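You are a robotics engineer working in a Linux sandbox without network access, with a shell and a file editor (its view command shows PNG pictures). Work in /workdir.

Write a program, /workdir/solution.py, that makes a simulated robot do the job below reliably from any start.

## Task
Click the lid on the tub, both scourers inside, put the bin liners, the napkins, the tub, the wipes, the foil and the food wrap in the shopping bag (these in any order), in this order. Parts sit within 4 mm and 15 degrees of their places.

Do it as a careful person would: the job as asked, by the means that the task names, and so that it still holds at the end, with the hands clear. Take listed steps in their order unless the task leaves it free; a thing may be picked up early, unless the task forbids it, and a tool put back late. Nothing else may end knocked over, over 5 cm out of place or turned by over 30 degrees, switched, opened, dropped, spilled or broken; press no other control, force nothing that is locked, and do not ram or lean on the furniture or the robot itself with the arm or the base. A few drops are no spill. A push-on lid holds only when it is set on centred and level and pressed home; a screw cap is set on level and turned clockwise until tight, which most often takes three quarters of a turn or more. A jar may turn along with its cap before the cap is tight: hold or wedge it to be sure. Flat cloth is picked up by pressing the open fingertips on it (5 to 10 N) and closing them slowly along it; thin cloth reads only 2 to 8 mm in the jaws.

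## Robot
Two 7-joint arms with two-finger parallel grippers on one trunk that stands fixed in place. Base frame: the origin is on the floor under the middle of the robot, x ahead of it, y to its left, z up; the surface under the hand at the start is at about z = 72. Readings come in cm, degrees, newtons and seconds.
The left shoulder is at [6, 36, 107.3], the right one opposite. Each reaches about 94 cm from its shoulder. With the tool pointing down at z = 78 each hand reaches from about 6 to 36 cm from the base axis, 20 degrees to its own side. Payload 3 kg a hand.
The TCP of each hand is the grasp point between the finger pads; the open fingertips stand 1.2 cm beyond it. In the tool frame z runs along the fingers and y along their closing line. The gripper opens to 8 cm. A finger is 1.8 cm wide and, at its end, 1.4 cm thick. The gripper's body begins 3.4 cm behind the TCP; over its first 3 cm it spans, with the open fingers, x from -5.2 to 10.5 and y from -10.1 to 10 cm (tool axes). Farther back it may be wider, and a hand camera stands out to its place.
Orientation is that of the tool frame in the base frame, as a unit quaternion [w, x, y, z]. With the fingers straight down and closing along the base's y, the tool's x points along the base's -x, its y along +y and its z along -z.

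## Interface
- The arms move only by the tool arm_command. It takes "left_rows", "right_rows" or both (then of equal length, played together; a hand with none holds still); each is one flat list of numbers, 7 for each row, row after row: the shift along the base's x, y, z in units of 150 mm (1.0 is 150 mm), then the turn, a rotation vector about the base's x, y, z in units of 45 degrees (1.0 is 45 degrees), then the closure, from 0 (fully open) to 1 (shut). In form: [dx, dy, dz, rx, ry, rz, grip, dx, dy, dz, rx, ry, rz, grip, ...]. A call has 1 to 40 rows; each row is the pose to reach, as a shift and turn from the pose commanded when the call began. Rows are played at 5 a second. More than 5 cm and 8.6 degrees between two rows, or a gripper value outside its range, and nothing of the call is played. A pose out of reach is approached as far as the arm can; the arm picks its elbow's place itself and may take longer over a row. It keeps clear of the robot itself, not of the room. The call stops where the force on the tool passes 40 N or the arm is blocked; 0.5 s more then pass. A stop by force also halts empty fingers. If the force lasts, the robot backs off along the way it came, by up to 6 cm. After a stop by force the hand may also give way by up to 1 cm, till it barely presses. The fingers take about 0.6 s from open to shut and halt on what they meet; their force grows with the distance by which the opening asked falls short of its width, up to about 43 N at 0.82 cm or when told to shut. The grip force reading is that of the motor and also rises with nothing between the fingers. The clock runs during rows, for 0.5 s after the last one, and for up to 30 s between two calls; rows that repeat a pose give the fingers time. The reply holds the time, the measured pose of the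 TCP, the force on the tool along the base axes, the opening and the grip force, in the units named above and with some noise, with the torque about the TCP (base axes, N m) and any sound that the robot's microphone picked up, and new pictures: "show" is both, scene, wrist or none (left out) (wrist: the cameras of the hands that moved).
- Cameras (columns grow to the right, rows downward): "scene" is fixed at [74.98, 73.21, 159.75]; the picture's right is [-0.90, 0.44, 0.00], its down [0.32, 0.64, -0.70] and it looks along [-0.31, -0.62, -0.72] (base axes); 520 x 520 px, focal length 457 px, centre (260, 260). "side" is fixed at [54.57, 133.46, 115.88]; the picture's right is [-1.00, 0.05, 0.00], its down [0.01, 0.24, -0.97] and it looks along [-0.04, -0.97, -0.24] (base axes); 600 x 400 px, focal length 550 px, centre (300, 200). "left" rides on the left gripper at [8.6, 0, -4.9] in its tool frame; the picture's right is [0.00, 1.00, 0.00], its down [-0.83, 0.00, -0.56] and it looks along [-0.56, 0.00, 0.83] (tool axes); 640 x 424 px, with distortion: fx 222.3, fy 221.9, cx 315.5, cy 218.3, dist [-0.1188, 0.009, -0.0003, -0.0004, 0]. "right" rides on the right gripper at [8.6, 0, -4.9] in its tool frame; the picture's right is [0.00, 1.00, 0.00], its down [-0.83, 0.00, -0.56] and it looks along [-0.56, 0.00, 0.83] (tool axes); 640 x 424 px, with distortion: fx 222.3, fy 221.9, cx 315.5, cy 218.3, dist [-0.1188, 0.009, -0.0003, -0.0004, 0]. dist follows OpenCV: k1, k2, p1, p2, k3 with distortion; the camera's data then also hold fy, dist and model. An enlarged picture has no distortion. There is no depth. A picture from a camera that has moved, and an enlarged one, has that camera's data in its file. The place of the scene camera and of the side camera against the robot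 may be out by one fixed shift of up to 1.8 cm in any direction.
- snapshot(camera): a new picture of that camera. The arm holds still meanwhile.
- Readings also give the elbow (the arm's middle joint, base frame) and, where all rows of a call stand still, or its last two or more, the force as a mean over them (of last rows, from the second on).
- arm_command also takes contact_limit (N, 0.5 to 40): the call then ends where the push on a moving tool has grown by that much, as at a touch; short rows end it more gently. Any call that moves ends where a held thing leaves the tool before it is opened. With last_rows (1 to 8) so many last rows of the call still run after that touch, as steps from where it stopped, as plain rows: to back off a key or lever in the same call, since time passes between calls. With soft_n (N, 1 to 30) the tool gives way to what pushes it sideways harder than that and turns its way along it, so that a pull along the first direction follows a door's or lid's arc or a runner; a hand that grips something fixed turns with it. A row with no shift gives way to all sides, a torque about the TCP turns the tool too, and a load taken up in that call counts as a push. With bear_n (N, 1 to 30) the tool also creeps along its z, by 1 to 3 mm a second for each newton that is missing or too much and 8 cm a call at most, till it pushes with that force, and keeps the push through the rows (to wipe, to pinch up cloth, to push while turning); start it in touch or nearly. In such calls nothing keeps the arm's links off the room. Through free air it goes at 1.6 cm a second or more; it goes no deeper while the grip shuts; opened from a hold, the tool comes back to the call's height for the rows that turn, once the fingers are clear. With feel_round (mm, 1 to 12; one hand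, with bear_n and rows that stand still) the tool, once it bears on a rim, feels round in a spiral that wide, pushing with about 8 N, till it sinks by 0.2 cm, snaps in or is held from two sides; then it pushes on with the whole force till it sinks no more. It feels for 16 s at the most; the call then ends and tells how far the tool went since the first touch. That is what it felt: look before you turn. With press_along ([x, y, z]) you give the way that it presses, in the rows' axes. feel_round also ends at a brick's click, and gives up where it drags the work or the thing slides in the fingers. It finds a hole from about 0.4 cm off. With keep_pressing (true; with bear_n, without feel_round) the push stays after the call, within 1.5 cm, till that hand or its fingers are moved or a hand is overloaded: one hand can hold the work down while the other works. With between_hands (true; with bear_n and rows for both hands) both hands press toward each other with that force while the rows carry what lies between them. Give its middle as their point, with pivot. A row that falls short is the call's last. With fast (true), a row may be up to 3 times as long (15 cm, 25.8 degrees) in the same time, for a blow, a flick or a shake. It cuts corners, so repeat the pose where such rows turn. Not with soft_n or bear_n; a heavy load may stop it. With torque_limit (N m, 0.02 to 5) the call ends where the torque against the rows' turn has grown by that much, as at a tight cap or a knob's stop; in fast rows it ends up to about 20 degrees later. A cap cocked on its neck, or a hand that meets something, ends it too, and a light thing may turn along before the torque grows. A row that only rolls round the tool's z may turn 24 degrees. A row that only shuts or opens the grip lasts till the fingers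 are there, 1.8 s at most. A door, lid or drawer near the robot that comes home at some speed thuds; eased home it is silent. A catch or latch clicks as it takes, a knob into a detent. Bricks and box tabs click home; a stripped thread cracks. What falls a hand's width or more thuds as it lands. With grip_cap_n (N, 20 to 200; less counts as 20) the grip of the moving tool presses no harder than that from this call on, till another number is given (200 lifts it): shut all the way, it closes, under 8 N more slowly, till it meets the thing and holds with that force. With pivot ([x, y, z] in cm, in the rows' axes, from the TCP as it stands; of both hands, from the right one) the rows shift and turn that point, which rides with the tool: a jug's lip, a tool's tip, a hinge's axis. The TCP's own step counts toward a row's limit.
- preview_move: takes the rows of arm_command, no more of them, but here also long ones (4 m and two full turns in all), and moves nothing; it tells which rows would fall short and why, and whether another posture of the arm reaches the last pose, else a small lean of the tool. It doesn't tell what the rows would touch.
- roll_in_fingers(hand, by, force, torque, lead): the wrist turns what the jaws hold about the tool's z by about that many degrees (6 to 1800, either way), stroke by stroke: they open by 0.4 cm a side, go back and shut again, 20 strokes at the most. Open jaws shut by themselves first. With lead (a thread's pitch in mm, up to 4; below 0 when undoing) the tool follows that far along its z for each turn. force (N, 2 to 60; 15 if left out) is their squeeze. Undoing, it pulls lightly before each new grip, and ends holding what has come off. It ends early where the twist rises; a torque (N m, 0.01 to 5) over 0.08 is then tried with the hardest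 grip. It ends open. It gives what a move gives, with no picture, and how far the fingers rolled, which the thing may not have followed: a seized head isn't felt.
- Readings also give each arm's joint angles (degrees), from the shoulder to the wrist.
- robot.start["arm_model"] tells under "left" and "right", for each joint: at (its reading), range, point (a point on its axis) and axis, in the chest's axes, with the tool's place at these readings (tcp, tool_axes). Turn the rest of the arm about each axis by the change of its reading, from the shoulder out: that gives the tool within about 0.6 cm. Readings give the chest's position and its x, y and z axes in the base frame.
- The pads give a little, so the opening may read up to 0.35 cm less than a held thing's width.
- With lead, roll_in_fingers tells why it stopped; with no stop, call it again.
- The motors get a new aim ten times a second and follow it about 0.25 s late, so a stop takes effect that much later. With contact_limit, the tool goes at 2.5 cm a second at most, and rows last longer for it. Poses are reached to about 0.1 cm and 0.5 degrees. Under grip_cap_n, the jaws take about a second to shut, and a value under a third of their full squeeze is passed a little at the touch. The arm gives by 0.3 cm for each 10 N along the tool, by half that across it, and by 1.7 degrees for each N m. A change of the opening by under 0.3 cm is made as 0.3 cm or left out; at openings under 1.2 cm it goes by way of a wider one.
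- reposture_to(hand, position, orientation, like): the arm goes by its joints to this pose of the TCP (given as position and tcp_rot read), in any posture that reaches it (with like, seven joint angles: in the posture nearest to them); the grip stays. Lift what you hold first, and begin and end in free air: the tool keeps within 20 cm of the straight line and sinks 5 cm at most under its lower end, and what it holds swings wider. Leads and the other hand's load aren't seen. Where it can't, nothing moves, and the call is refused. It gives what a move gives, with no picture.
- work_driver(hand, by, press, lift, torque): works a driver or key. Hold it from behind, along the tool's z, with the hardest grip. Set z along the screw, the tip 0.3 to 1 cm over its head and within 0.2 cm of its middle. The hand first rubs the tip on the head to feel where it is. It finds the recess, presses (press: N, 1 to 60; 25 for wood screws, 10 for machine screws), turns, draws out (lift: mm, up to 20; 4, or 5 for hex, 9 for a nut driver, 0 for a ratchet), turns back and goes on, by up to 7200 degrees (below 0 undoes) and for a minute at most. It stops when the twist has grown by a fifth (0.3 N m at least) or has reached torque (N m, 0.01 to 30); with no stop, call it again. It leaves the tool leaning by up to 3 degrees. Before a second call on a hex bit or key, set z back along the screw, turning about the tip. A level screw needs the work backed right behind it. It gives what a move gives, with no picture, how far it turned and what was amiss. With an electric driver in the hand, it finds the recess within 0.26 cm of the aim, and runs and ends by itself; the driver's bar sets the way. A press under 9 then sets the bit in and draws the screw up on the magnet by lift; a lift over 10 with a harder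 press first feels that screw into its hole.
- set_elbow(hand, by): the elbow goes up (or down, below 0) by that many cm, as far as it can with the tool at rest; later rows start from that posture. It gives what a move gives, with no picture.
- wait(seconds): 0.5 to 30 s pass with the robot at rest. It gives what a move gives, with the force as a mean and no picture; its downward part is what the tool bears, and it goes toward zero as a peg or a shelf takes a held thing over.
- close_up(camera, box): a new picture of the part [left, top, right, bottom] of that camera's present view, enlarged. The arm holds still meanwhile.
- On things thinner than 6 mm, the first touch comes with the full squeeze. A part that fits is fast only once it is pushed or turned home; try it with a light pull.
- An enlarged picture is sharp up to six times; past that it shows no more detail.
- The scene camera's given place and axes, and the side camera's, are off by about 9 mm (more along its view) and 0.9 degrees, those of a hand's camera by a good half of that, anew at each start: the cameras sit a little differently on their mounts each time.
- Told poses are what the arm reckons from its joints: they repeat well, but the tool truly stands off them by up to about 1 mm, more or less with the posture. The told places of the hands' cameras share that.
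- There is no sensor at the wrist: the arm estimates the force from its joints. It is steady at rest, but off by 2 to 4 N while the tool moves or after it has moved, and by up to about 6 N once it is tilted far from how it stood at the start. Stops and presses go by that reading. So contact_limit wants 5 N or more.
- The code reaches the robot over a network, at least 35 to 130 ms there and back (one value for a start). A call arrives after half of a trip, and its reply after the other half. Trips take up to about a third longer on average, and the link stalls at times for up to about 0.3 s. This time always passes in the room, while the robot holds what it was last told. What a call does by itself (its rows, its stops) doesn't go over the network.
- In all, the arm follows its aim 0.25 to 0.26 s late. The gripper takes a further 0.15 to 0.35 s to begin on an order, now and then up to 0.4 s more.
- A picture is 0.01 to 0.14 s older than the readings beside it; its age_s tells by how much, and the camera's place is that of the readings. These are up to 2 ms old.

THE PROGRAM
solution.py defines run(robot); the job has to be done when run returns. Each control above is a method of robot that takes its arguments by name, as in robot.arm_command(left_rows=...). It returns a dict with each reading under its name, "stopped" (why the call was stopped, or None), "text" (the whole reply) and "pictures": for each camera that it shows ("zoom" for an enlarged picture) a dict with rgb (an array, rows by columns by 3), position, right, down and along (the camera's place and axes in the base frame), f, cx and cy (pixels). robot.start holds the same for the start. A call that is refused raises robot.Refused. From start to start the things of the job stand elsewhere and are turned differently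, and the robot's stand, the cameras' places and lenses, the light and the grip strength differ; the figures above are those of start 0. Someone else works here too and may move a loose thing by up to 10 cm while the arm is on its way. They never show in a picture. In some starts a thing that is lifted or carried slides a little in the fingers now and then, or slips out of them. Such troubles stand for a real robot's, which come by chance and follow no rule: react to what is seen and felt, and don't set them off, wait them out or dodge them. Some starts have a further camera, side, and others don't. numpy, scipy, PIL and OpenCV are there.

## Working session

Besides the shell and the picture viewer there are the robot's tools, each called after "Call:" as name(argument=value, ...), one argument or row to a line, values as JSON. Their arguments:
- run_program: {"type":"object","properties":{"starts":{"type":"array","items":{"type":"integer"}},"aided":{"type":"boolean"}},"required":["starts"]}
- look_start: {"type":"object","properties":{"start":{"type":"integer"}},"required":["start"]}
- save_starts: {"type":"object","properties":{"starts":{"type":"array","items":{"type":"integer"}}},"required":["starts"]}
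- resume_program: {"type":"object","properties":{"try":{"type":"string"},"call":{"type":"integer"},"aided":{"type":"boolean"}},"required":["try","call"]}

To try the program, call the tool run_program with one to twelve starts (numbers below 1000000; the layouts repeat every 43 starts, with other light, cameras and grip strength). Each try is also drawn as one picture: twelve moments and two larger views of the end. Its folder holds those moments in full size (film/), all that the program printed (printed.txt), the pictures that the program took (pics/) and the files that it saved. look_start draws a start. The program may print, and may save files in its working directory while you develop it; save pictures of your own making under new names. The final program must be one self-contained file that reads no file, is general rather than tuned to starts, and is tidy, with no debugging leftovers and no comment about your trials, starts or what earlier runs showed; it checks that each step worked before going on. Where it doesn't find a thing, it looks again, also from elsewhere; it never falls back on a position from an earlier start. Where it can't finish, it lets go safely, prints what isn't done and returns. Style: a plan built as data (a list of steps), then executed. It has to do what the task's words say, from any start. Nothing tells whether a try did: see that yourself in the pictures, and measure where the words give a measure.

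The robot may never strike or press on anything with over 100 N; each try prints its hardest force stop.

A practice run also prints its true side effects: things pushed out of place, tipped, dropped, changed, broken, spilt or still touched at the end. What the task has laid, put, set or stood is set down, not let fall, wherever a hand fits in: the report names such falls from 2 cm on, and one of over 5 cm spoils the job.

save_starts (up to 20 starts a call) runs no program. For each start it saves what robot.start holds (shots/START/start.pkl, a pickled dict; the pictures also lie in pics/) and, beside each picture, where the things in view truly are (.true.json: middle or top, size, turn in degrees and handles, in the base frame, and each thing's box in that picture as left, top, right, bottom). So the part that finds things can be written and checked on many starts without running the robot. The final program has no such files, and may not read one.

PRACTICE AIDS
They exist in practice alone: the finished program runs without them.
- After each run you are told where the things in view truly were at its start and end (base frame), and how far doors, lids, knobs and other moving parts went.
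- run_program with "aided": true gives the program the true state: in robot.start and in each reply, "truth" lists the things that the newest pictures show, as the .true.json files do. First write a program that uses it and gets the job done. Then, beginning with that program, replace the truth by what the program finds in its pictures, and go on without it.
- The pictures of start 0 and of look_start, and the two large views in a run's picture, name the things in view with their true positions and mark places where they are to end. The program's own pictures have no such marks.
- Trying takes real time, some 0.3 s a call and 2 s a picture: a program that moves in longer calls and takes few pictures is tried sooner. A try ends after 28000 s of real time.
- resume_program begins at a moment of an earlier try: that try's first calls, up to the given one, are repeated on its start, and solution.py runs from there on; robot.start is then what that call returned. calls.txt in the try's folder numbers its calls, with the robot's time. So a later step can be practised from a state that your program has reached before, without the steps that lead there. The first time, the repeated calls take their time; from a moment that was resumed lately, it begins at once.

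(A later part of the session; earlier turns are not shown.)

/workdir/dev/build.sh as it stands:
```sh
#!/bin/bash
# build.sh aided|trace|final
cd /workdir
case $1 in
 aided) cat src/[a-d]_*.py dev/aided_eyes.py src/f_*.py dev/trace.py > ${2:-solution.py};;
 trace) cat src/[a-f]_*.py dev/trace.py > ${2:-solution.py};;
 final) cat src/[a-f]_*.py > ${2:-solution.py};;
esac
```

```bash
cd /workdir && cat src/f_job.py
```

```text
# --------------------------------------------------------------------------- the job

TRIES = 5
LID_LEAD = 0.35


@dataclass
class Load:
    """The thing in the working hand."""
    name: str
    solid: Solid
    grip: Grip
    facing: float = 1.0     # -1 where its heading is opposite to the hand's


class Job:
    def __init__(self, robot):
        self.robot = robot
        self.world = World()
        self.arms = Arms(robot)
        self.planner = Planner(self.world, self.arms)
        self.eyes = Eyes(robot, self.world, self.arms)
        self.load = None
        self.round = 0      # how often the present step has been tried before

    # ---- getting about and finding things

    def approach(self, choose):
        """Go to the way that choose(last choice) gives, looking and choosing anew until it holds."""
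        arms, way = self.arms, None
        for _ in range(8):
            last, way = way, choose(way)
            if way is None:
                return None
            hand, here = way.hand, arms.pose[way.hand]
            looked, in_bag = last and last.hand == hand, way.goal and way.goal.in_bag
            if looked and not in_bag and here.is_near(last.hover, 1.0, 5) and way.end.is_near(last.end, 1.0, 5):
                way = replace(way, high=last.high, hover=last.hover)
            lookout = way.high if in_bag else way.hover
            if looked and here.is_near(lookout, 2.0, 10):
                arms.go(hand, lookout)
                arms.way = way
                return way
            if looked and here.is_near(way.high, 6.0, 20):
                arms.go(hand, way.high, lookout)
                arms.way = way
            elif (hand == arms.working and arms.way and lookout is way.hover
                  and self.planner.is_clear(hand, here, way.hover, self.load)):
                arms.go(hand, way.hover)
                arms.way = way
            else:
                arms.travel(hand, way.high)
                if not self.load:
                    arms.open(hand, MAX_OPENING)
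            self.eyes.observe(hand, self.load)
        raise Setback('the place keeps changing')

    def look_round(self, targets, height, is_enough, slant=0.45):
        """Look down at one point after another, each time from a new side, till it is enough."""
        cameras = []
        for target in targets:
            if is_enough():
                break
            self.arms.leave()
            view = self.planner.viewpoint(target, height, slant, cameras)
            if view:
                self.arms.travel(*view)
                cameras.append(self.eyes.observe(view[0]))
        return is_enough()

    def find(self, name):
        """Where the thing lies; one that has been lost is looked for, first where it was."""
        world = self.world
        if not world.knows(name) and not self.load:
            targets = [world.table.outer([x, y, 0]) for y, x in product((32, -32, 48, -48, 0), (-14, 14))]
            if name in world.loose:
                last = world.loose[name].centre * [1, 1, 0] + TABLE_Z * UP
                targets = [last] * 3 + sorted(targets, key=lambda target: np.linalg.norm(target - last))
            height, slant = ((38, 0.45), (30, 0.15), (45, 0.6))[self.round % 3]
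            self.look_round(targets, height, lambda: world.knows(name) or name not in world.unbagged(), slant)
        if not world.knows(name):
            raise Setback(f'the {name} is not to be seen on the table')
        return world.loose[name]

    def look_into_bag(self, is_enough):
        return self.look_round([self.world.bag.centre] * 3, 45, is_enough, slant=0.15)

    # ---- taking and setting down

    def take(self, name, goals, limit=np.inf):
        """Take the thing in a grip that also serves one of the goals(); False if there is none."""
        def choose(last):
            self.find(name)
            return self.planner.transfer(name, goals(), limit, last)

        way = self.approach(choose)
        if way is None:
            return False
        self.descend(way, name)
        if not self.arms.clasp(way.hand, KINDS[name]):
            raise Setback(f'the fingers missed the {name}', name)
        self.world.drooping = None
        solid = self.world.loose.pop(name)
        self.load = Load(name, solid, way.grip.carrying(solid), np.sign(heading(solid.yaw) @ heading(way.end.yaw)))
        self.arms.play(way.hand, [way.end.raised(0.7), way.end.towards(way.near, 0.55), way.near])
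        self.check_load()
        self.arms.go(way.hand, way.hover, step=2.0)
        return True

    def descend(self, way, name):
        """Lower the open fingers round the thing."""
        self.arms.open(way.hand, way.opening)
        self.arms.go(way.hand, way.near, step=2.5)
        if self.arms.feel(way.hand, way.end) > 0.35:
            raise Setback(f'the fingers met something over the {name}', name)

    def check_load(self):
        if not self.arms.holds(self.arms.working):
            raise Setback(f'the {self.load.name} slipped out')
        if self.load.name == 'closed tub' and not self.is_latched():
            raise Setback('the lid came off')

    def bring(self, goals):
        """Carry the load to just over one of the goals(); returns the way, or None."""
        hand = self.arms.working

        def choose(_):
            self.check_load()
            return self.planner.placement(self.load.name, hand, self.load.grip, goals())

        way = self.approach(choose)
        if way:
            self.arms.go(hand, way.hover, way.near, way.end.shifted(1.5 * UP), step=2.5)
            self.check_load()
        return way

    def release(self, way, below):
        """Lower the load till it touches or is that far below its place, let go and draw back."""
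        self.arms.feel(way.hand, way.end.shifted(-below * UP), step=0.25)
        self.arms.open(way.hand, way.opening)
        self.load = None
        self.arms.go(way.hand, way.near, step=1.5)
        self.arms.go(way.hand, way.hover, step=2.5)

    def set_down(self, goals):
        """Set the load down at one of the goals(); False if the hand can reach none."""
        name = self.load.name
        way = self.bring(goals)
        if way is None:
            return False
        there = replace(way.goal.solid, doubt=UNCHECKED)
        if way.goal.in_bag:
            self.world.pack(name, there)
        else:
            self.world.loose[name] = there
        self.release(way, -0.1 if KINDS[name].tilt else 0.6 if way.goal.in_bag else 0.1)
        if way.goal.in_bag:
            self.arms.leave()
        self.eyes.observe(way.hand)
        return True

    def put_aside(self):
        load = self.load
        here = load.grip.held(load.solid, self.arms.pose[self.arms.working])
        spots = self.planner.free_spots(load.name, here, tuple(SHOULDERS))
        if not self.set_down(lambda: spots):
            raise Setback(f'there is no free place for the {load.name}')

    def make_handy(self, name, hands):
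        """Move the thing to where one of the hands has free access: carry it, or else push it."""
        spots = self.planner.free_spots(name, self.find(name), hands)
        plan = None if self.take(name, lambda: spots, limit=12.0) else self.planner.shove(name)
        if plan is None:
            if not self.load and not self.take(name, lambda: spots):
                raise Setback(f'no hand can get at the {name}', name)
            if not self.set_down(lambda: spots):
                self.put_aside()
            return
        way, push = plan
        self.arms.travel(way.hand, way.high)
        self.arms.open(way.hand, way.opening)
        self.arms.way = way
        self.arms.go(way.hand, way.hover, way.near, step=2.5)
        if self.arms.feel(way.hand, way.end) < 0.8:
            self.arms.feel(way.hand, way.end.shifted(push), step=0.5, force=10)
            self.world.loose[name] = replace(self.world.loose[name].shifted(push), doubt=UNCHECKED)
            self.arms.go(way.hand, self.arms.pose[way.hand].shifted(6 * UP - 0.5 * unit(push)), step=2.0)
            self.arms.way = None
        self.arms.leave()
        self.eyes.observe(way.hand)

    def fetch(self, name, goals):
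        """Get the thing into a hand that can take it to one of the goals()."""
        for _ in range(4):
            if self.take(name, goals, limit=7.0):
                return
            grip = Grip(0.0, self.find(name).size[2] / 2 - KINDS[name].depth, 0.0)
            able = [hand for hand in SHOULDERS
                    if next(self.planner.ways_to_put(name, hand, grip, goals()), None)] or list(SHOULDERS)
            if any(self.planner.is_handy(name, self.find(name), hand) for hand in able):
                break
            self.make_handy(name, able)
        if not self.take(name, goals):
            raise Setback(f'no hand can take the {name} to its place', name)

    def bring_to_tub(self, name, goals):
        """Get the tub into the open, and the thing to just over one of the goals() on it."""
        for _ in range(4):
            tub = self.find('tub')
            if not any(self.planner.is_handy('tub', tub, hand) for hand in SHOULDERS):
                self.make_handy('tub', tuple(SHOULDERS))
        self.fetch(name, goals)
        way = self.bring(goals)
        if way is None:
            raise Setback('the tub is out of reach')
        return way

    # ---- the steps of the plan

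    def survey(self):
        world = self.world
        for hand in SHOULDERS:
            self.eyes.observe(hand, picture=None if self.arms.working else self.robot.start['pictures'][hand])
        if not self.look_round([vec(50, y, TABLE_Z) for y in (0, 25, -25)], 50, lambda: world.table):
            raise Setback('the table is not to be seen')
        targets = [world.table.outer([x, y, 0]) for x, y in product((-9, 9), (0, 20, -20, 40, -40))]
        if not self.look_round(targets, 45, lambda: world.bag, slant=0.15):
            raise Setback('the bag is not to be seen')
        self.look_into_bag(lambda: world.bag.doubt < 0.5)
        for side in (-1, 1):
            self.look_round([world.table.outer([0, 33 * side, 0])], 45, lambda: False)

    def is_bag_found(self):
        return self.world.bag

    def find_things(self):
        for name in self.world.unbagged():
            self.find(name)

    def are_things_found(self):
        return all(name in self.world.loose for name in self.world.unbagged())

    def seat_scourer(self, _):
        def pockets():
            self.find('tub')
            return [Goal(world.pocket(end).shifted(0.5 * UP), beside=('tub',))
                    for end in (1, -1) if end not in world.seated.values()]

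        world = self.world
        name = next(name for name in SCOURERS if name not in world.seated)
        way = self.bring_to_tub(name, pockets)
        world.lose(name, way.goal.solid)
        self.release(way, 0.0)
        self.eyes.observe(way.hand)
        self.look_round([world.loose['tub'].centre] * 3, 26, lambda: name in world.seated or world.knows(name))

    def are_seated(self, number):
        return len(self.world.seated) >= number

    def set_lid_on(self):
        """Lay the lid on the tub, a little off along it so that a known end sinks over the neck."""
        def seat():
            tub = self.find('tub')
            if not self.are_seated(len(SCOURERS)):
                raise Setback('a scourer is not in its pocket')
            return [Goal(KINDS['lid'].at(*tub.outer([LID_LEAD, 0, 0])[:2], tub.yaw, tub.top), beside=('tub',))]

        way = self.bring_to_tub('lid', seat)
        self.world.cover()
        self.arms.sounds.clear()
        self.release(way, -0.08)
        self.eyes.observe(way.hand)

    def is_covered(self):
        return self.world.covered

    def over_tub(self, depth):
        """Bring a hand upright over the covered tub; returns its way down to that depth."""
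        way = self.approach(lambda _: self.planner.first_followable(
            self.planner.ways_straight_down('closed tub', self.find('closed tub'), SHOULDERS, depth)))
        if way is None:
            raise Setback('the tub is out of reach')
        return way

    def click_lid(self):
        """Work the loose lid home from either end; one that will not go is taken off again."""
        for direction in (-1, 1):
            way = self.over_tub(2.3)
            self.slide_lid(way, direction)
            self.press_lid(way)
            if self.is_latched():
                self.eyes.observe(way.hand)
                return
        way = self.over_tub(0.5)
        self.descend(way, 'closed tub')
        self.arms.clasp(way.hand, KINDS['lid'])
        self.hold_bare_lid()
        self.arms.go(way.hand, way.near, way.hover, step=2.0)
        raise Setback('the lid does not click')

    def slide_lid(self, way, direction):
        """Centre the lid on the tub between the jaws, then slide it till it drags the tub along."""
        arms, hand, kind, tub = self.arms, way.hand, KINDS['closed tub'], self.world.loose['closed tub']
        self.descend(way, 'closed tub')
        arms.clasp(hand, kind)
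        arms.open(hand, 6.3)
        upper = way.end.shifted(1.6 * UP)
        arms.go(hand, upper, step=1.0)
        arms.clasp(hand, kind)
        slide = direction * 0.9 * heading(tub.yaw)
        arms.go(hand, upper.shifted(slide + 0.05 * UP), step=0.25)
        arms.open(hand, 6.6)
        self.world.loose['closed tub'] = replace(tub.shifted(slide), doubt=UNCHECKED)

    def press_lid(self, way):
        arms, hand, tub = self.arms, way.hand, self.world.loose['closed tub']
        top = replace(way.end, at=tub.outer([0, 0, tub.size[2] / 2 + FINGERTIP]))
        arms.go(hand, top.shifted(1.5 * UP), step=1.5)
        arms.open(hand, 3.0)
        arms.go(hand, top.shifted(0.6 * UP), step=0.5)
        for force in (24, 36):
            if not self.is_latched():
                arms.feel(hand, top.shifted(-1.5 * UP), step=0.12, force=force)
                arms.go(hand, top.shifted(0.9 * UP), step=0.5)
        arms.go(hand, way.hover, step=2.5)
        arms.open(hand, MAX_OPENING)

    def hold_bare_lid(self):
        """Note that the hand has the lid without the tub."""
        self.world.uncover()
        lid = self.world.loose.pop('lid')
        self.load = Load('lid', lid, Grip(0.0, lid.size[2] / 2 - KINDS['lid'].depth, 0.0))

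    def is_latched(self):
        return self.world.covered and self.arms.sounds[-1:] == ['snap']

    def look_at_handles(self):
        self.world.drooping = None
        self.look_into_bag(lambda: self.world.drooping is not None)

    def fold_handle_out(self):
        world, arms = self.world, self.arms
        world.bag = replace(world.bag, doubt=UNCHECKED)
        self.look_at_handles()
        if not world.drooping:
            return
        plan = self.planner.handle_arc(world.drooping[0])
        if plan is None:
            raise Setback('no hand reaches the handle')
        hand, (above, pinch, *arc, clear) = plan
        arms.travel(hand, above)
        arms.open(hand, 5.6)
        arms.go(hand, pinch, step=2.5)
        arms.shut(hand)
        arms.play(hand, [pose for a, b in zip([pinch] + arc, arc) for pose in between(a, b, 2.0, 7.0)])
        arms.open(hand, MAX_OPENING)
        arms.go(hand, clear, step=2.5)
        world.bag = replace(world.bag, doubt=UNCHECKED)
        self.look_at_handles()

    def is_opening_free(self):
        return self.world.drooping == [] or not self.world.loose

    def put_in_bag(self, name):
        def places():
            return self.round < 2 and self.planner.bag_goals(name) or self.planner.bag_goals(name, anywhere=True)

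        self.fetch(name, places)
        if not self.set_down(places):
            raise Setback(f'there is no way into the bag for the {name}, held as it is')
        self.look_at_handles()
        if not self.look_into_bag(lambda: self.world.packed[name].doubt < UNCHECKED):
            print(f'Set down in the bag, but not to be made out there: the {name}')

    def is_bagged(self, name):
        return name in self.world.packed

    # ---- carrying the plan out

    def recover(self):
        """After a setback: hold nothing, stand clear and see what has happened."""
        arms, world, hand, load = self.arms, self.world, self.arms.working, self.load
        if hand is None:
            return
        if load and (not arms.holds(hand) or load.name == 'closed tub' and not self.is_latched()):
            world.lose(load.name, load.grip.held(load.solid, arms.pose[hand]))
            self.load = None
            if arms.holds(hand):
                self.hold_bare_lid()
        if self.load:
            self.put_aside()
        arms.open(hand, max(arms.width(hand), arms.way.opening) if arms.way else MAX_OPENING)
        arms.leave()
        arms.open(hand, MAX_OPENING)
        self.eyes.observe(hand)

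    def withdraw(self):
        self.arms.leave()
        if self.arms.working:
            self.arms.go(self.arms.working, PARKED[self.arms.working])

    def attempt(self, action, *arguments):
        """Whether the action ran through without a setback."""
        try:
            action(self, *arguments)
            return True
        except (Setback, self.robot.Refused) as setback:
            print(f'Setback: {setback}')
            suspect = getattr(setback, 'suspect', None)
            if suspect in self.world.loose:
                self.world.lose(suspect, self.world.loose[suspect])
            return False

    def carry_out(self, plan):
        """Work on the first step that is not done till none is left; returns those not done."""
        def undone():
            return [step for step in plan if not step.is_done(self, *step.arguments)]

        tries = Counter()
        while True:
            step = next((step for step in undone() if step.vital or tries[step] < TRIES), None)
            if step is None or tries[step] == TRIES:
                return undone()
            self.round = tries[step]
            tries[step] += 1
            if not self.attempt(step.action, *step.arguments):
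                if not any(self.attempt(Job.recover) for _ in range(TRIES)):
                    return undone()


@dataclass(frozen=True)
class Step:
    title: str
    action: object
    is_done: object
    arguments: tuple = ()
    vital: bool = True      # whether the later steps have to wait for it


PLAN = [
    Step('find the bag', Job.survey, Job.is_bag_found),
    Step('find the things', Job.find_things, Job.are_things_found, vital=False),
    Step('seat the first scourer', Job.seat_scourer, Job.are_seated, (1,)),
    Step('seat the second scourer', Job.seat_scourer, Job.are_seated, (2,)),
    Step('set the lid on the tub', Job.set_lid_on, Job.is_covered),
    Step('click the lid home', Job.click_lid, Job.is_latched),
    Step('fold the handles out of the way', Job.fold_handle_out, Job.is_opening_free, vital=False),
    *(Step(f'bag the {name}', Job.put_in_bag, Job.is_bagged, (name,), vital=False) for name in SLOTS),
]


def run(robot):
    job = Job(robot)
    undone = job.carry_out(PLAN)
    job.attempt(Job.withdraw)
    print('Not done: ' + '; '.join(step.title for step in undone) if undone else 'Done.')
```

```bash
cd /workdir && dev/build.sh final && python3 -c "import solution" && cat src/a_geometry.py src/b_world.py
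```

```text
"""Close the scourer tub and pack the shopping bag.

Lengths are in cm, angles in degrees, forces in N, all in the robot's base frame.
"""
import heapq
import re
from collections import Counter
from dataclasses import dataclass, field, replace
from functools import lru_cache
from itertools import count, islice, product

import cv2
import numpy as np
from scipy import ndimage
from scipy.spatial.transform import Rotation

# --------------------------------------------------------------------------- shapes

TABLE_Z = 72.0
UP = np.array([0.0, 0.0, 1.0])
UNCHECKED = 1.0         # the doubt about a place that no picture has borne out yet
LOST = np.inf


def vec(*values):
    return np.array(values, float)


def unit(v):
    return v / np.linalg.norm(v)


def about(axis, degrees):
    """Rotation matrix about axis 0, 1 or 2."""
    c, s = np.cos(np.radians(degrees)), np.sin(np.radians(degrees))
    i, j = (axis + 1) % 3, (axis + 2) % 3
    m = np.eye(3)
    m[i, i], m[i, j], m[j, i], m[j, j] = c, -s, s, c
    return m


def heading(yaw):
    return about(2, yaw)[:, 0]


def bearing(v):
    return np.degrees(np.arctan2(v[1], v[0]))


def nearest_turn(angle, to, period=360.0):
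    return (angle - to + period / 2) % period - period / 2 + to


@lru_cache(maxsize=None)
def shell(xs, ys, zs, spacing):
    """Points on the surface of the box that spans the three ranges."""
    axes = [np.linspace(a, b, int(np.ceil(abs(b - a) / spacing)) + 1) for a, b in (xs, ys, zs)]
    points = np.array(list(product(*axes)))
    return points[((points == [xs[0], ys[0], zs[0]]) | (points == [xs[1], ys[1], zs[1]])).any(1)]


@dataclass(frozen=True, eq=False)
class Solid:
    """An upright box, or a roll lying along its length; yaw is the heading of the length."""
    centre: np.ndarray
    yaw: float
    size: np.ndarray
    roll: bool = False
    doubt: float = UNCHECKED
    proof: float = 1.0      # the merit of the best match that has shown it to be there

    @property
    def bottom(self):
        return self.centre[2] - self.size[2] / 2

    @property
    def top(self):
        return self.centre[2] + self.size[2] / 2

    def shifted(self, by):
        return replace(self, centre=self.centre + by)

    def outer(self, points):
        return np.asarray(points, float) @ about(2, self.yaw).T + self.centre

    def inner(self, points):
        return (np.asarray(points, float) - self.centre) @ about(2, self.yaw)

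    def surface(self, spacing=2.5):
        half = self.size / 2
        points = shell(*zip(-half, half), spacing).copy()
        if self.roll:
            points[:, 1:] *= half[1] / np.maximum(np.hypot(*points[:, 1:].T), half[1])[:, None]
        return self.outer(points)

    def distance(self, points):
        """Signed distance from each point to the surface."""
        q = np.abs(self.inner(points))
        if self.roll:
            q = np.stack([q[..., 0], np.hypot(q[..., 1], q[..., 2])], -1) - self.size[:2] / 2
        else:
            q = q - self.size / 2
        return np.linalg.norm(np.maximum(q, 0), axis=-1) + np.minimum(q.max(-1), 0)

    def hides(self, eye, points, margin=0.0):
        """Whether the box round the solid lies between the eye and each point."""
        start = self.inner(eye)
        faces = np.multiply.outer((-1, 1), self.size / 2 + margin) - start
        crossings = faces[:, None] / (self.inner(points) - start + 1e-9)
        return crossings.min(0).max(1).clip(0) < crossings.max(0).min(1).clip(max=1)

    def rise(self, aside):
        """How far the upper side is over the middle, that far from the centre line."""
        return np.sqrt(np.maximum(self.size[2] ** 2 / 4 - self.roll * aside ** 2, 0))

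    def height_at(self, points):
        """Height of the upper side under each point; 0 beside the solid."""
        q = np.abs(self.inner(points))
        return np.where((q[:, :2] < self.size[:2] / 2).all(1), self.centre[2] + self.rise(q[:, 1]), 0.0)


def gap(points, solids):
    """Least distance from the points to any of the solids, counted up to 5 cm."""
    low, high = points.min(0) - 5.0, points.max(0) + 5.0
    near = [s for s in solids
            if np.linalg.norm(s.centre - s.centre.clip(low, high)) < np.linalg.norm(s.size) / 2]
    return min([5.0] + [solid.distance(points).min() for solid in near])


# --------------------------------------------------------------------------- the hand

FINGERS_DOWN = np.diag([-1.0, 1.0, -1.0])
MAX_OPENING = 8.0
FINGERTIP = 1.2
CAMERA_AT = vec(8.6, 0.0, -4.9)
HAND_BODY = np.vstack([
    shell((-2.0, 2.0), (-10.1, 10.1), (-6.0, -3.4), 2.1),
    shell((-2.8, 2.8), (-10.1, 10.1), (-11.0, -6.5), 2.9),
    shell((-5.2, -3.0), (-1.8, 1.8), (-9.0, -5.0), 2.2),
    shell((7.3, 10.5), (-1.3, 1.3), (-8.0, -4.3), 2.0),
    shell((-2.8, 2.8), (-9.0, 9.0), (-15.0, -12.0), 3.0),
    shell((-4.0, 4.0), (-4.0, 4.0), (-24.0, -15.0), 4.0)])
FINGER = np.array([(x, y, z)
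                   for z, ys in ((1.2, (0, 0.7, 1.45)), (0.4, (0, 1.45)), (-0.45, (0, 1.45)),
                                 (-1.3, (1.0, 2.0)), (-2.1, (1.2, 2.55)), (-3.4, (1.2, 2.55)))
                   for y in ys for x in (-0.9, 0.9)])
SHOULDERS = {'left': vec(6.0, 36.0, 107.3), 'right': vec(6.0, -36.0, 107.3)}
WRIST_MIDDLE = {'left': -45.0, 'right': 45.0}


@dataclass(frozen=True, eq=False)
class Pose:
    """A pose of the TCP. Pitch leans the hand about its closing line and raises the camera."""
    at: np.ndarray
    yaw: float
    pitch: float = 0.0
    roll: float = 0.0

    @property
    def axes(self):
        return about(2, self.yaw) @ about(0, self.roll) @ about(1, self.pitch) @ FINGERS_DOWN

    def shifted(self, by):
        return replace(self, at=self.at + by)

    def raised(self, by):
        """The pose lifted square to its closing line."""
        return self.shifted(by * (about(2, self.yaw) @ about(0, self.roll))[:, 2])

    def level_with(self, z):
        return replace(self, at=vec(self.at[0], self.at[1], z))

    def towards(self, other, t):
        return Pose(*(a + t * (b - a) for a, b in zip(vars(self).values(), vars(other).values())))

    def away_from(self, other):
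        """Distance and turn between two poses."""
        turn = vec(self.yaw - other.yaw, self.pitch - other.pitch, self.roll - other.roll)
        return np.linalg.norm(self.at - other.at), np.linalg.norm(turn)

    def is_near(self, other, distance, turn):
        return all(np.less(self.away_from(other), (distance, turn)))

    def fingers(self, opening):
        finger = FINGER + [0, opening / 2, 0]
        return np.vstack([finger, finger * [1, -1, 1]]) @ self.axes.T + self.at

    def wrist(self, hand):
        """Centre of the wrist, and the way from the shoulder to it across the tool."""
        along = self.axes[:, 2]
        flange = self.at - 21.0 * along
        out = flange - SHOULDERS[hand]
        out = unit(out - along * (out @ along))
        return flange - 8.8 * out, out

    def body(self, hand):
        centre, out = self.wrist(hand)
        along = self.axes[:, 2]
        housing = centre + np.array(list(product((-5, 0, 5), (-5, 0, 5), (4.5,)))) @ [
            out, np.cross(along, out), along]
        return np.vstack([HAND_BODY @ self.axes.T + self.at, housing])

    def twist(self, hand):
        """How far the last joint is turned from the middle of its range."""
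        out, axes = self.wrist(hand)[1], self.axes
        return nearest_turn(np.degrees(np.arctan2(-out @ axes[:, 1], -out @ axes[:, 0])) - WRIST_MIDDLE[hand], 0)

    def wound(self, hand):
        """The same pose, with its yaw counted the way the last joint can turn."""
        yaw = bearing(self.at - SHOULDERS[hand]) + WRIST_MIDDLE[hand] + self.twist(hand)
        return replace(self, yaw=nearest_turn(self.yaw, yaw))

    def strain(self, hand):
        """0 for an easy pose, over 1 for one that the arm cannot take."""
        stretch = np.linalg.norm(self.wrist(hand)[0] - SHOULDERS[hand])
        return max(0.0, (stretch - 62.0) / 9.3, (26.0 - stretch) / 6.5, (abs(self.twist(hand)) - 120.0) / 34.0)


# --------------------------------------------------------------------------- the things

@dataclass(frozen=True)
class Kind:
    size: tuple
    depth: float            # how far under its top the TCP takes it
    roll: bool = False
    squeeze: float = None   # how far the jaws press into a thing that gives
    tilt: float = 0.0       # how far off level it is carried
    period: int = 180       # the turn after which it looks the same

    def at(self, x, y, yaw, bottom=TABLE_Z):
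        return Solid(vec(x, y, bottom + self.size[2] / 2), yaw, vec(*self.size), self.roll)


KINDS = {
    'tub': Kind((10.8, 5.8, 2.1), 0.5),
    'lid': Kind((10.8, 5.8, 2.9), 0.7, squeeze=0.25),
    'closed tub': Kind((10.8, 5.8, 4.4), 0.8, squeeze=0.25, tilt=15.0),
    'first scourer': Kind((4.2, 4.2, 3.4), 0.8),
    'second scourer': Kind((4.2, 4.2, 3.4), 0.8),
    'bin liners': Kind((8.5, 5.2, 5.2), 2.0, roll=True),
    'napkins': Kind((11.0, 5.6, 4.2), 1.4, squeeze=1.2),
    'wipes': Kind((12.7, 5.9, 3.3), 1.3, squeeze=1.2),
    'foil': Kind((21.5, 4.2, 4.2), 0.9, period=360),
    'food wrap': Kind((21.0, 4.2, 4.2), 1.5, roll=True, period=360),
}
SCOURERS = ('first scourer', 'second scourer')
POCKET_OFFSET = 2.38        # of each pocket from the middle of the tub
POCKET_FLOOR = 0.4
TABLE = Kind((55.0, 120.0, 0.0), 0.0)
BAG = Kind((22.0, 32.0, 18.0), 0.0)
BAG_FLOOR = 0.3
HANDLE_SIZE = vec(13.6, 14.4, 6.0)
TRAVEL_Z = 98.0
# A slot is x, y and heading in the bag's frame, and the height of its layer. The hand is nearly
# as wide as the bag, so the things lie crosswise in three layers about the middle. The tub
# comes last, since a push on it or on what it lies on can spring its lid.
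SLOTS = {
    'food wrap': (0.5, -6.9, 39, 0.0),
    'bin liners': (-2.8, 8.0, 44, 0.0),
    'foil': (0.0, 0.8, 42, 0.0),
    'wipes': (0.8, -4.7, 170, 4.2),
    'napkins': (4.1, 2.6, 0, 4.2),
    'closed tub': (1.2, -1.0, 45, 8.4),
}


class Setback(Exception):
    """Something went wrong that another try may put right; a suspect is a thing to find anew."""

    def __init__(self, message, suspect=None):
        super().__init__(message)
        self.suspect = suspect


@dataclass
class World:
    """What the robot believes about the table."""
    table: Solid = None
    bag: Solid = None
    loose: dict = field(default_factory=dict)       # things on the table
    packed: dict = field(default_factory=dict)      # things in the bag, in the bag's frame
    seated: dict = field(default_factory=dict)      # scourers in the tub: -1 or 1, the end
    covered: bool = False                           # whether the lid lies on the tub
    drooping: list = None                           # handles over the opening, if known: 1 near, -1 far

    def knows(self, name):
        return name in self.loose and self.loose[name].doubt < LOST

    def lose(self, name, near):
        """The thing is to be looked for; till it is found, its last place is kept clear of."""
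        self.loose[name] = replace(KINDS[name].at(*near.centre[:2], near.yaw), doubt=LOST)

    def cover(self):
        tub = self.loose.pop('tub')
        self.loose['closed tub'] = KINDS['closed tub'].at(*tub.centre[:2], tub.yaw)
        self.covered = True

    def uncover(self):
        whole = self.loose.pop('closed tub')
        self.lose('tub', whole)
        self.lose('lid', whole)
        self.covered = False

    def unbagged(self):
        """The names of the things that should be lying about or be in a hand."""
        merged = ('tub', 'lid') if self.covered else ('closed tub',)
        return [name for name in KINDS if name not in (*merged, *self.seated, *self.packed)]

    def pocket(self, end):
        """Where a scourer sits in that end of the tub."""
        tub = self.loose['tub']
        return KINDS[SCOURERS[0]].at(*tub.outer([end * POCKET_OFFSET, 0, 0])[:2], tub.yaw, tub.bottom + POCKET_FLOOR)

    def from_bag(self, solid):
        return replace(solid, centre=self.bag.outer(solid.centre), yaw=solid.yaw + self.bag.yaw)

    def pack(self, name, solid):
        self.packed[name] = replace(solid, centre=self.bag.inner(solid.centre),
                                    yaw=solid.yaw - self.bag.yaw)

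    def contents(self):
        return [self.from_bag(solid) for solid in self.packed.values()]

    def handles(self):
        """The room that the handles take when both hang outwards."""
        reach = (BAG.size[0] + HANDLE_SIZE[0]) / 2
        return [self.from_bag(Solid(vec(side * reach, 0, 7.5), 0.0, HANDLE_SIZE)) for side in (-1, 1)]

    def furniture(self):
        """The sill along the table's far edge and the window behind it, with a margin."""
        edge = self.table.size[0] / 2
        return [Solid(self.table.outer([edge + start + 20, 0, 0]), self.table.yaw, vec(40, 400, 2 * height))
                for start, height in ((-0.5, 5.7), (3.5, 150.0))]

    def others(self, *names):
        solids = [solid for name, solid in self.loose.items() if name not in names]
        if 'tub' in self.loose and 'tub' not in names:
            solids += [self.pocket(end) for end in self.seated.values()]
        return solids

    def obstacles(self, *names):
        return self.others(*names) + [replace(self.bag, size=self.bag.size + 0.6)] + self.furniture()

    def on_table(self, solid, margin):
        corners = self.table.inner(solid.surface(50.0))[:, :2]
        return (np.abs(corners) < self.table.size[:2] / 2 - margin).all()

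    def room_in_bag(self, points):
        """Least distance from the points under the rim to the bag's walls."""
        inside = self.bag.inner(points[points[:, 2] < self.bag.top + 0.5])
        return (self.bag.size[:2] / 2 - 0.1 - np.abs(inside[:, :2])).min(initial=5.0)

    def rested_in_bag(self, solid, unevenness):
        """The solid lowered onto what is in the bag, and how far its middle is from tipping."""
        under = solid.outer(solid.size * shell((-0.5, 0.5), (-0.5, 0.5), (0.0, 0.0), 0.06))
        heights = np.max([np.full(len(under), TABLE_Z + BAG_FLOOR)]
                         + [other.height_at(under) for other in self.contents()], axis=0)
        support = cv2.convexHull(under[heights > heights.max() - unevenness, :2].astype(np.float32))
        margin = cv2.pointPolygonTest(support, tuple(solid.centre[:2]), True)
        return solid.shifted(UP * (heights.max() - solid.bottom)), margin
```

Call:
run_program(
  starts=[18,21],
)

```text
start 18: the program ran to its end; ended at 474 s after 344 calls; force stops 0; side effects: none; picture: runs/047_start18/film.png
truly, at the start (base frame, cm): tub middle [60.7, 37.8, 73.0], turned 3.0 degrees; steel scourer middle [45.9, 40.1, 73.7], turned -108.0 degrees; steel scourer middle [46.6, 24.4, 73.7], turned 115.0 degrees; tub lid middle [68.0, 16.0, 73.4], turned -17.0 degrees; bin liners middle [48.0, 49.8, 74.6], turned -109.0 degrees; shopping bag middle [47.4, 1.0, 79.2]; napkins middle [67.0, -13.0, 74.1], turned 151.0 degrees; wipes middle [63.4, -40.2, 73.6], turned -93.0 degrees; foil middle [39.7, -31.8, 74.1], turned -84.0 degrees; food wrap middle [49.3, -26.9, 74.1], turned 7.0 degrees
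truly, at the end (base frame, cm): tub middle [49.0, -0.3, 81.0], turned 37.0 degrees; steel scourer middle [47.1, -2.1, 81.9], turned -108.0 degrees; steel scourer middle [51.0, 0.9, 82.2], turned 68.0 degrees; tub lid middle [49.1, -0.6, 82.8], turned 37.0 degrees; bin liners middle [44.0, 8.9, 74.6], turned -45.0 degrees; shopping bag middle [46.9, 0.8, 79.3]; napkins middle [50.7, 3.6, 78.3]; wipes middle [47.5, -3.8, 77.8]; foil middle [46.6, 1.9, 74.1], turned -137.0 degrees; food wrap middle [47.3, -5.0, 74.2], turned -57.0 degrees
Done.

start 21: the program ran to its end; ended at 554 s after 423 calls; force stops 0; side effects: none; picture: runs/047_start21/film.png
truly, at the start (base frame, cm): tub middle [63.0, 14.9, 73.0], turned 81.0 degrees; steel scourer middle [38.3, 36.1, 73.7], turned 53.0 degrees; steel scourer middle [47.0, 22.2, 73.7], turned -112.0 degrees; tub lid middle [51.1, 42.1, 73.4], turned -163.0 degrees; bin liners middle [68.1, 30.4, 74.6], turned -114.0 degrees; shopping bag middle [47.4, 1.0, 79.2]; napkins middle [72.6, -14.9, 74.1], turned -153.0 degrees; wipes middle [54.7, -42.8, 73.6], turned -175.0 degrees; foil middle [38.8, -30.2, 74.1], turned -87.0 degrees; food wrap middle [45.5, -28.2, 74.1], turned 179.0 degrees
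truly, at the end (base frame, cm): tub middle [46.2, -0.6, 80.9], turned 42.0 degrees; steel scourer middle [44.4, -2.6, 81.7], turned 32.0 degrees; steel scourer middle [47.9, 0.8, 82.2], turned -163.0 degrees; tub lid middle [46.1, -0.8, 82.7], turned -138.0 degrees; bin liners middle [43.9, 9.0, 74.6], turned -47.0 degrees; shopping bag middle [46.7, 0.8, 79.3]; napkins middle [50.5, 4.3, 78.3]; wipes middle [47.3, -4.3, 77.8]; foil middle [46.4, 1.6, 74.2], turned 42.0 degrees; food wrap middle [46.6, -6.2, 74.2], turned 127.0 degrees
Setback: the tub is out of reach
Done.
```

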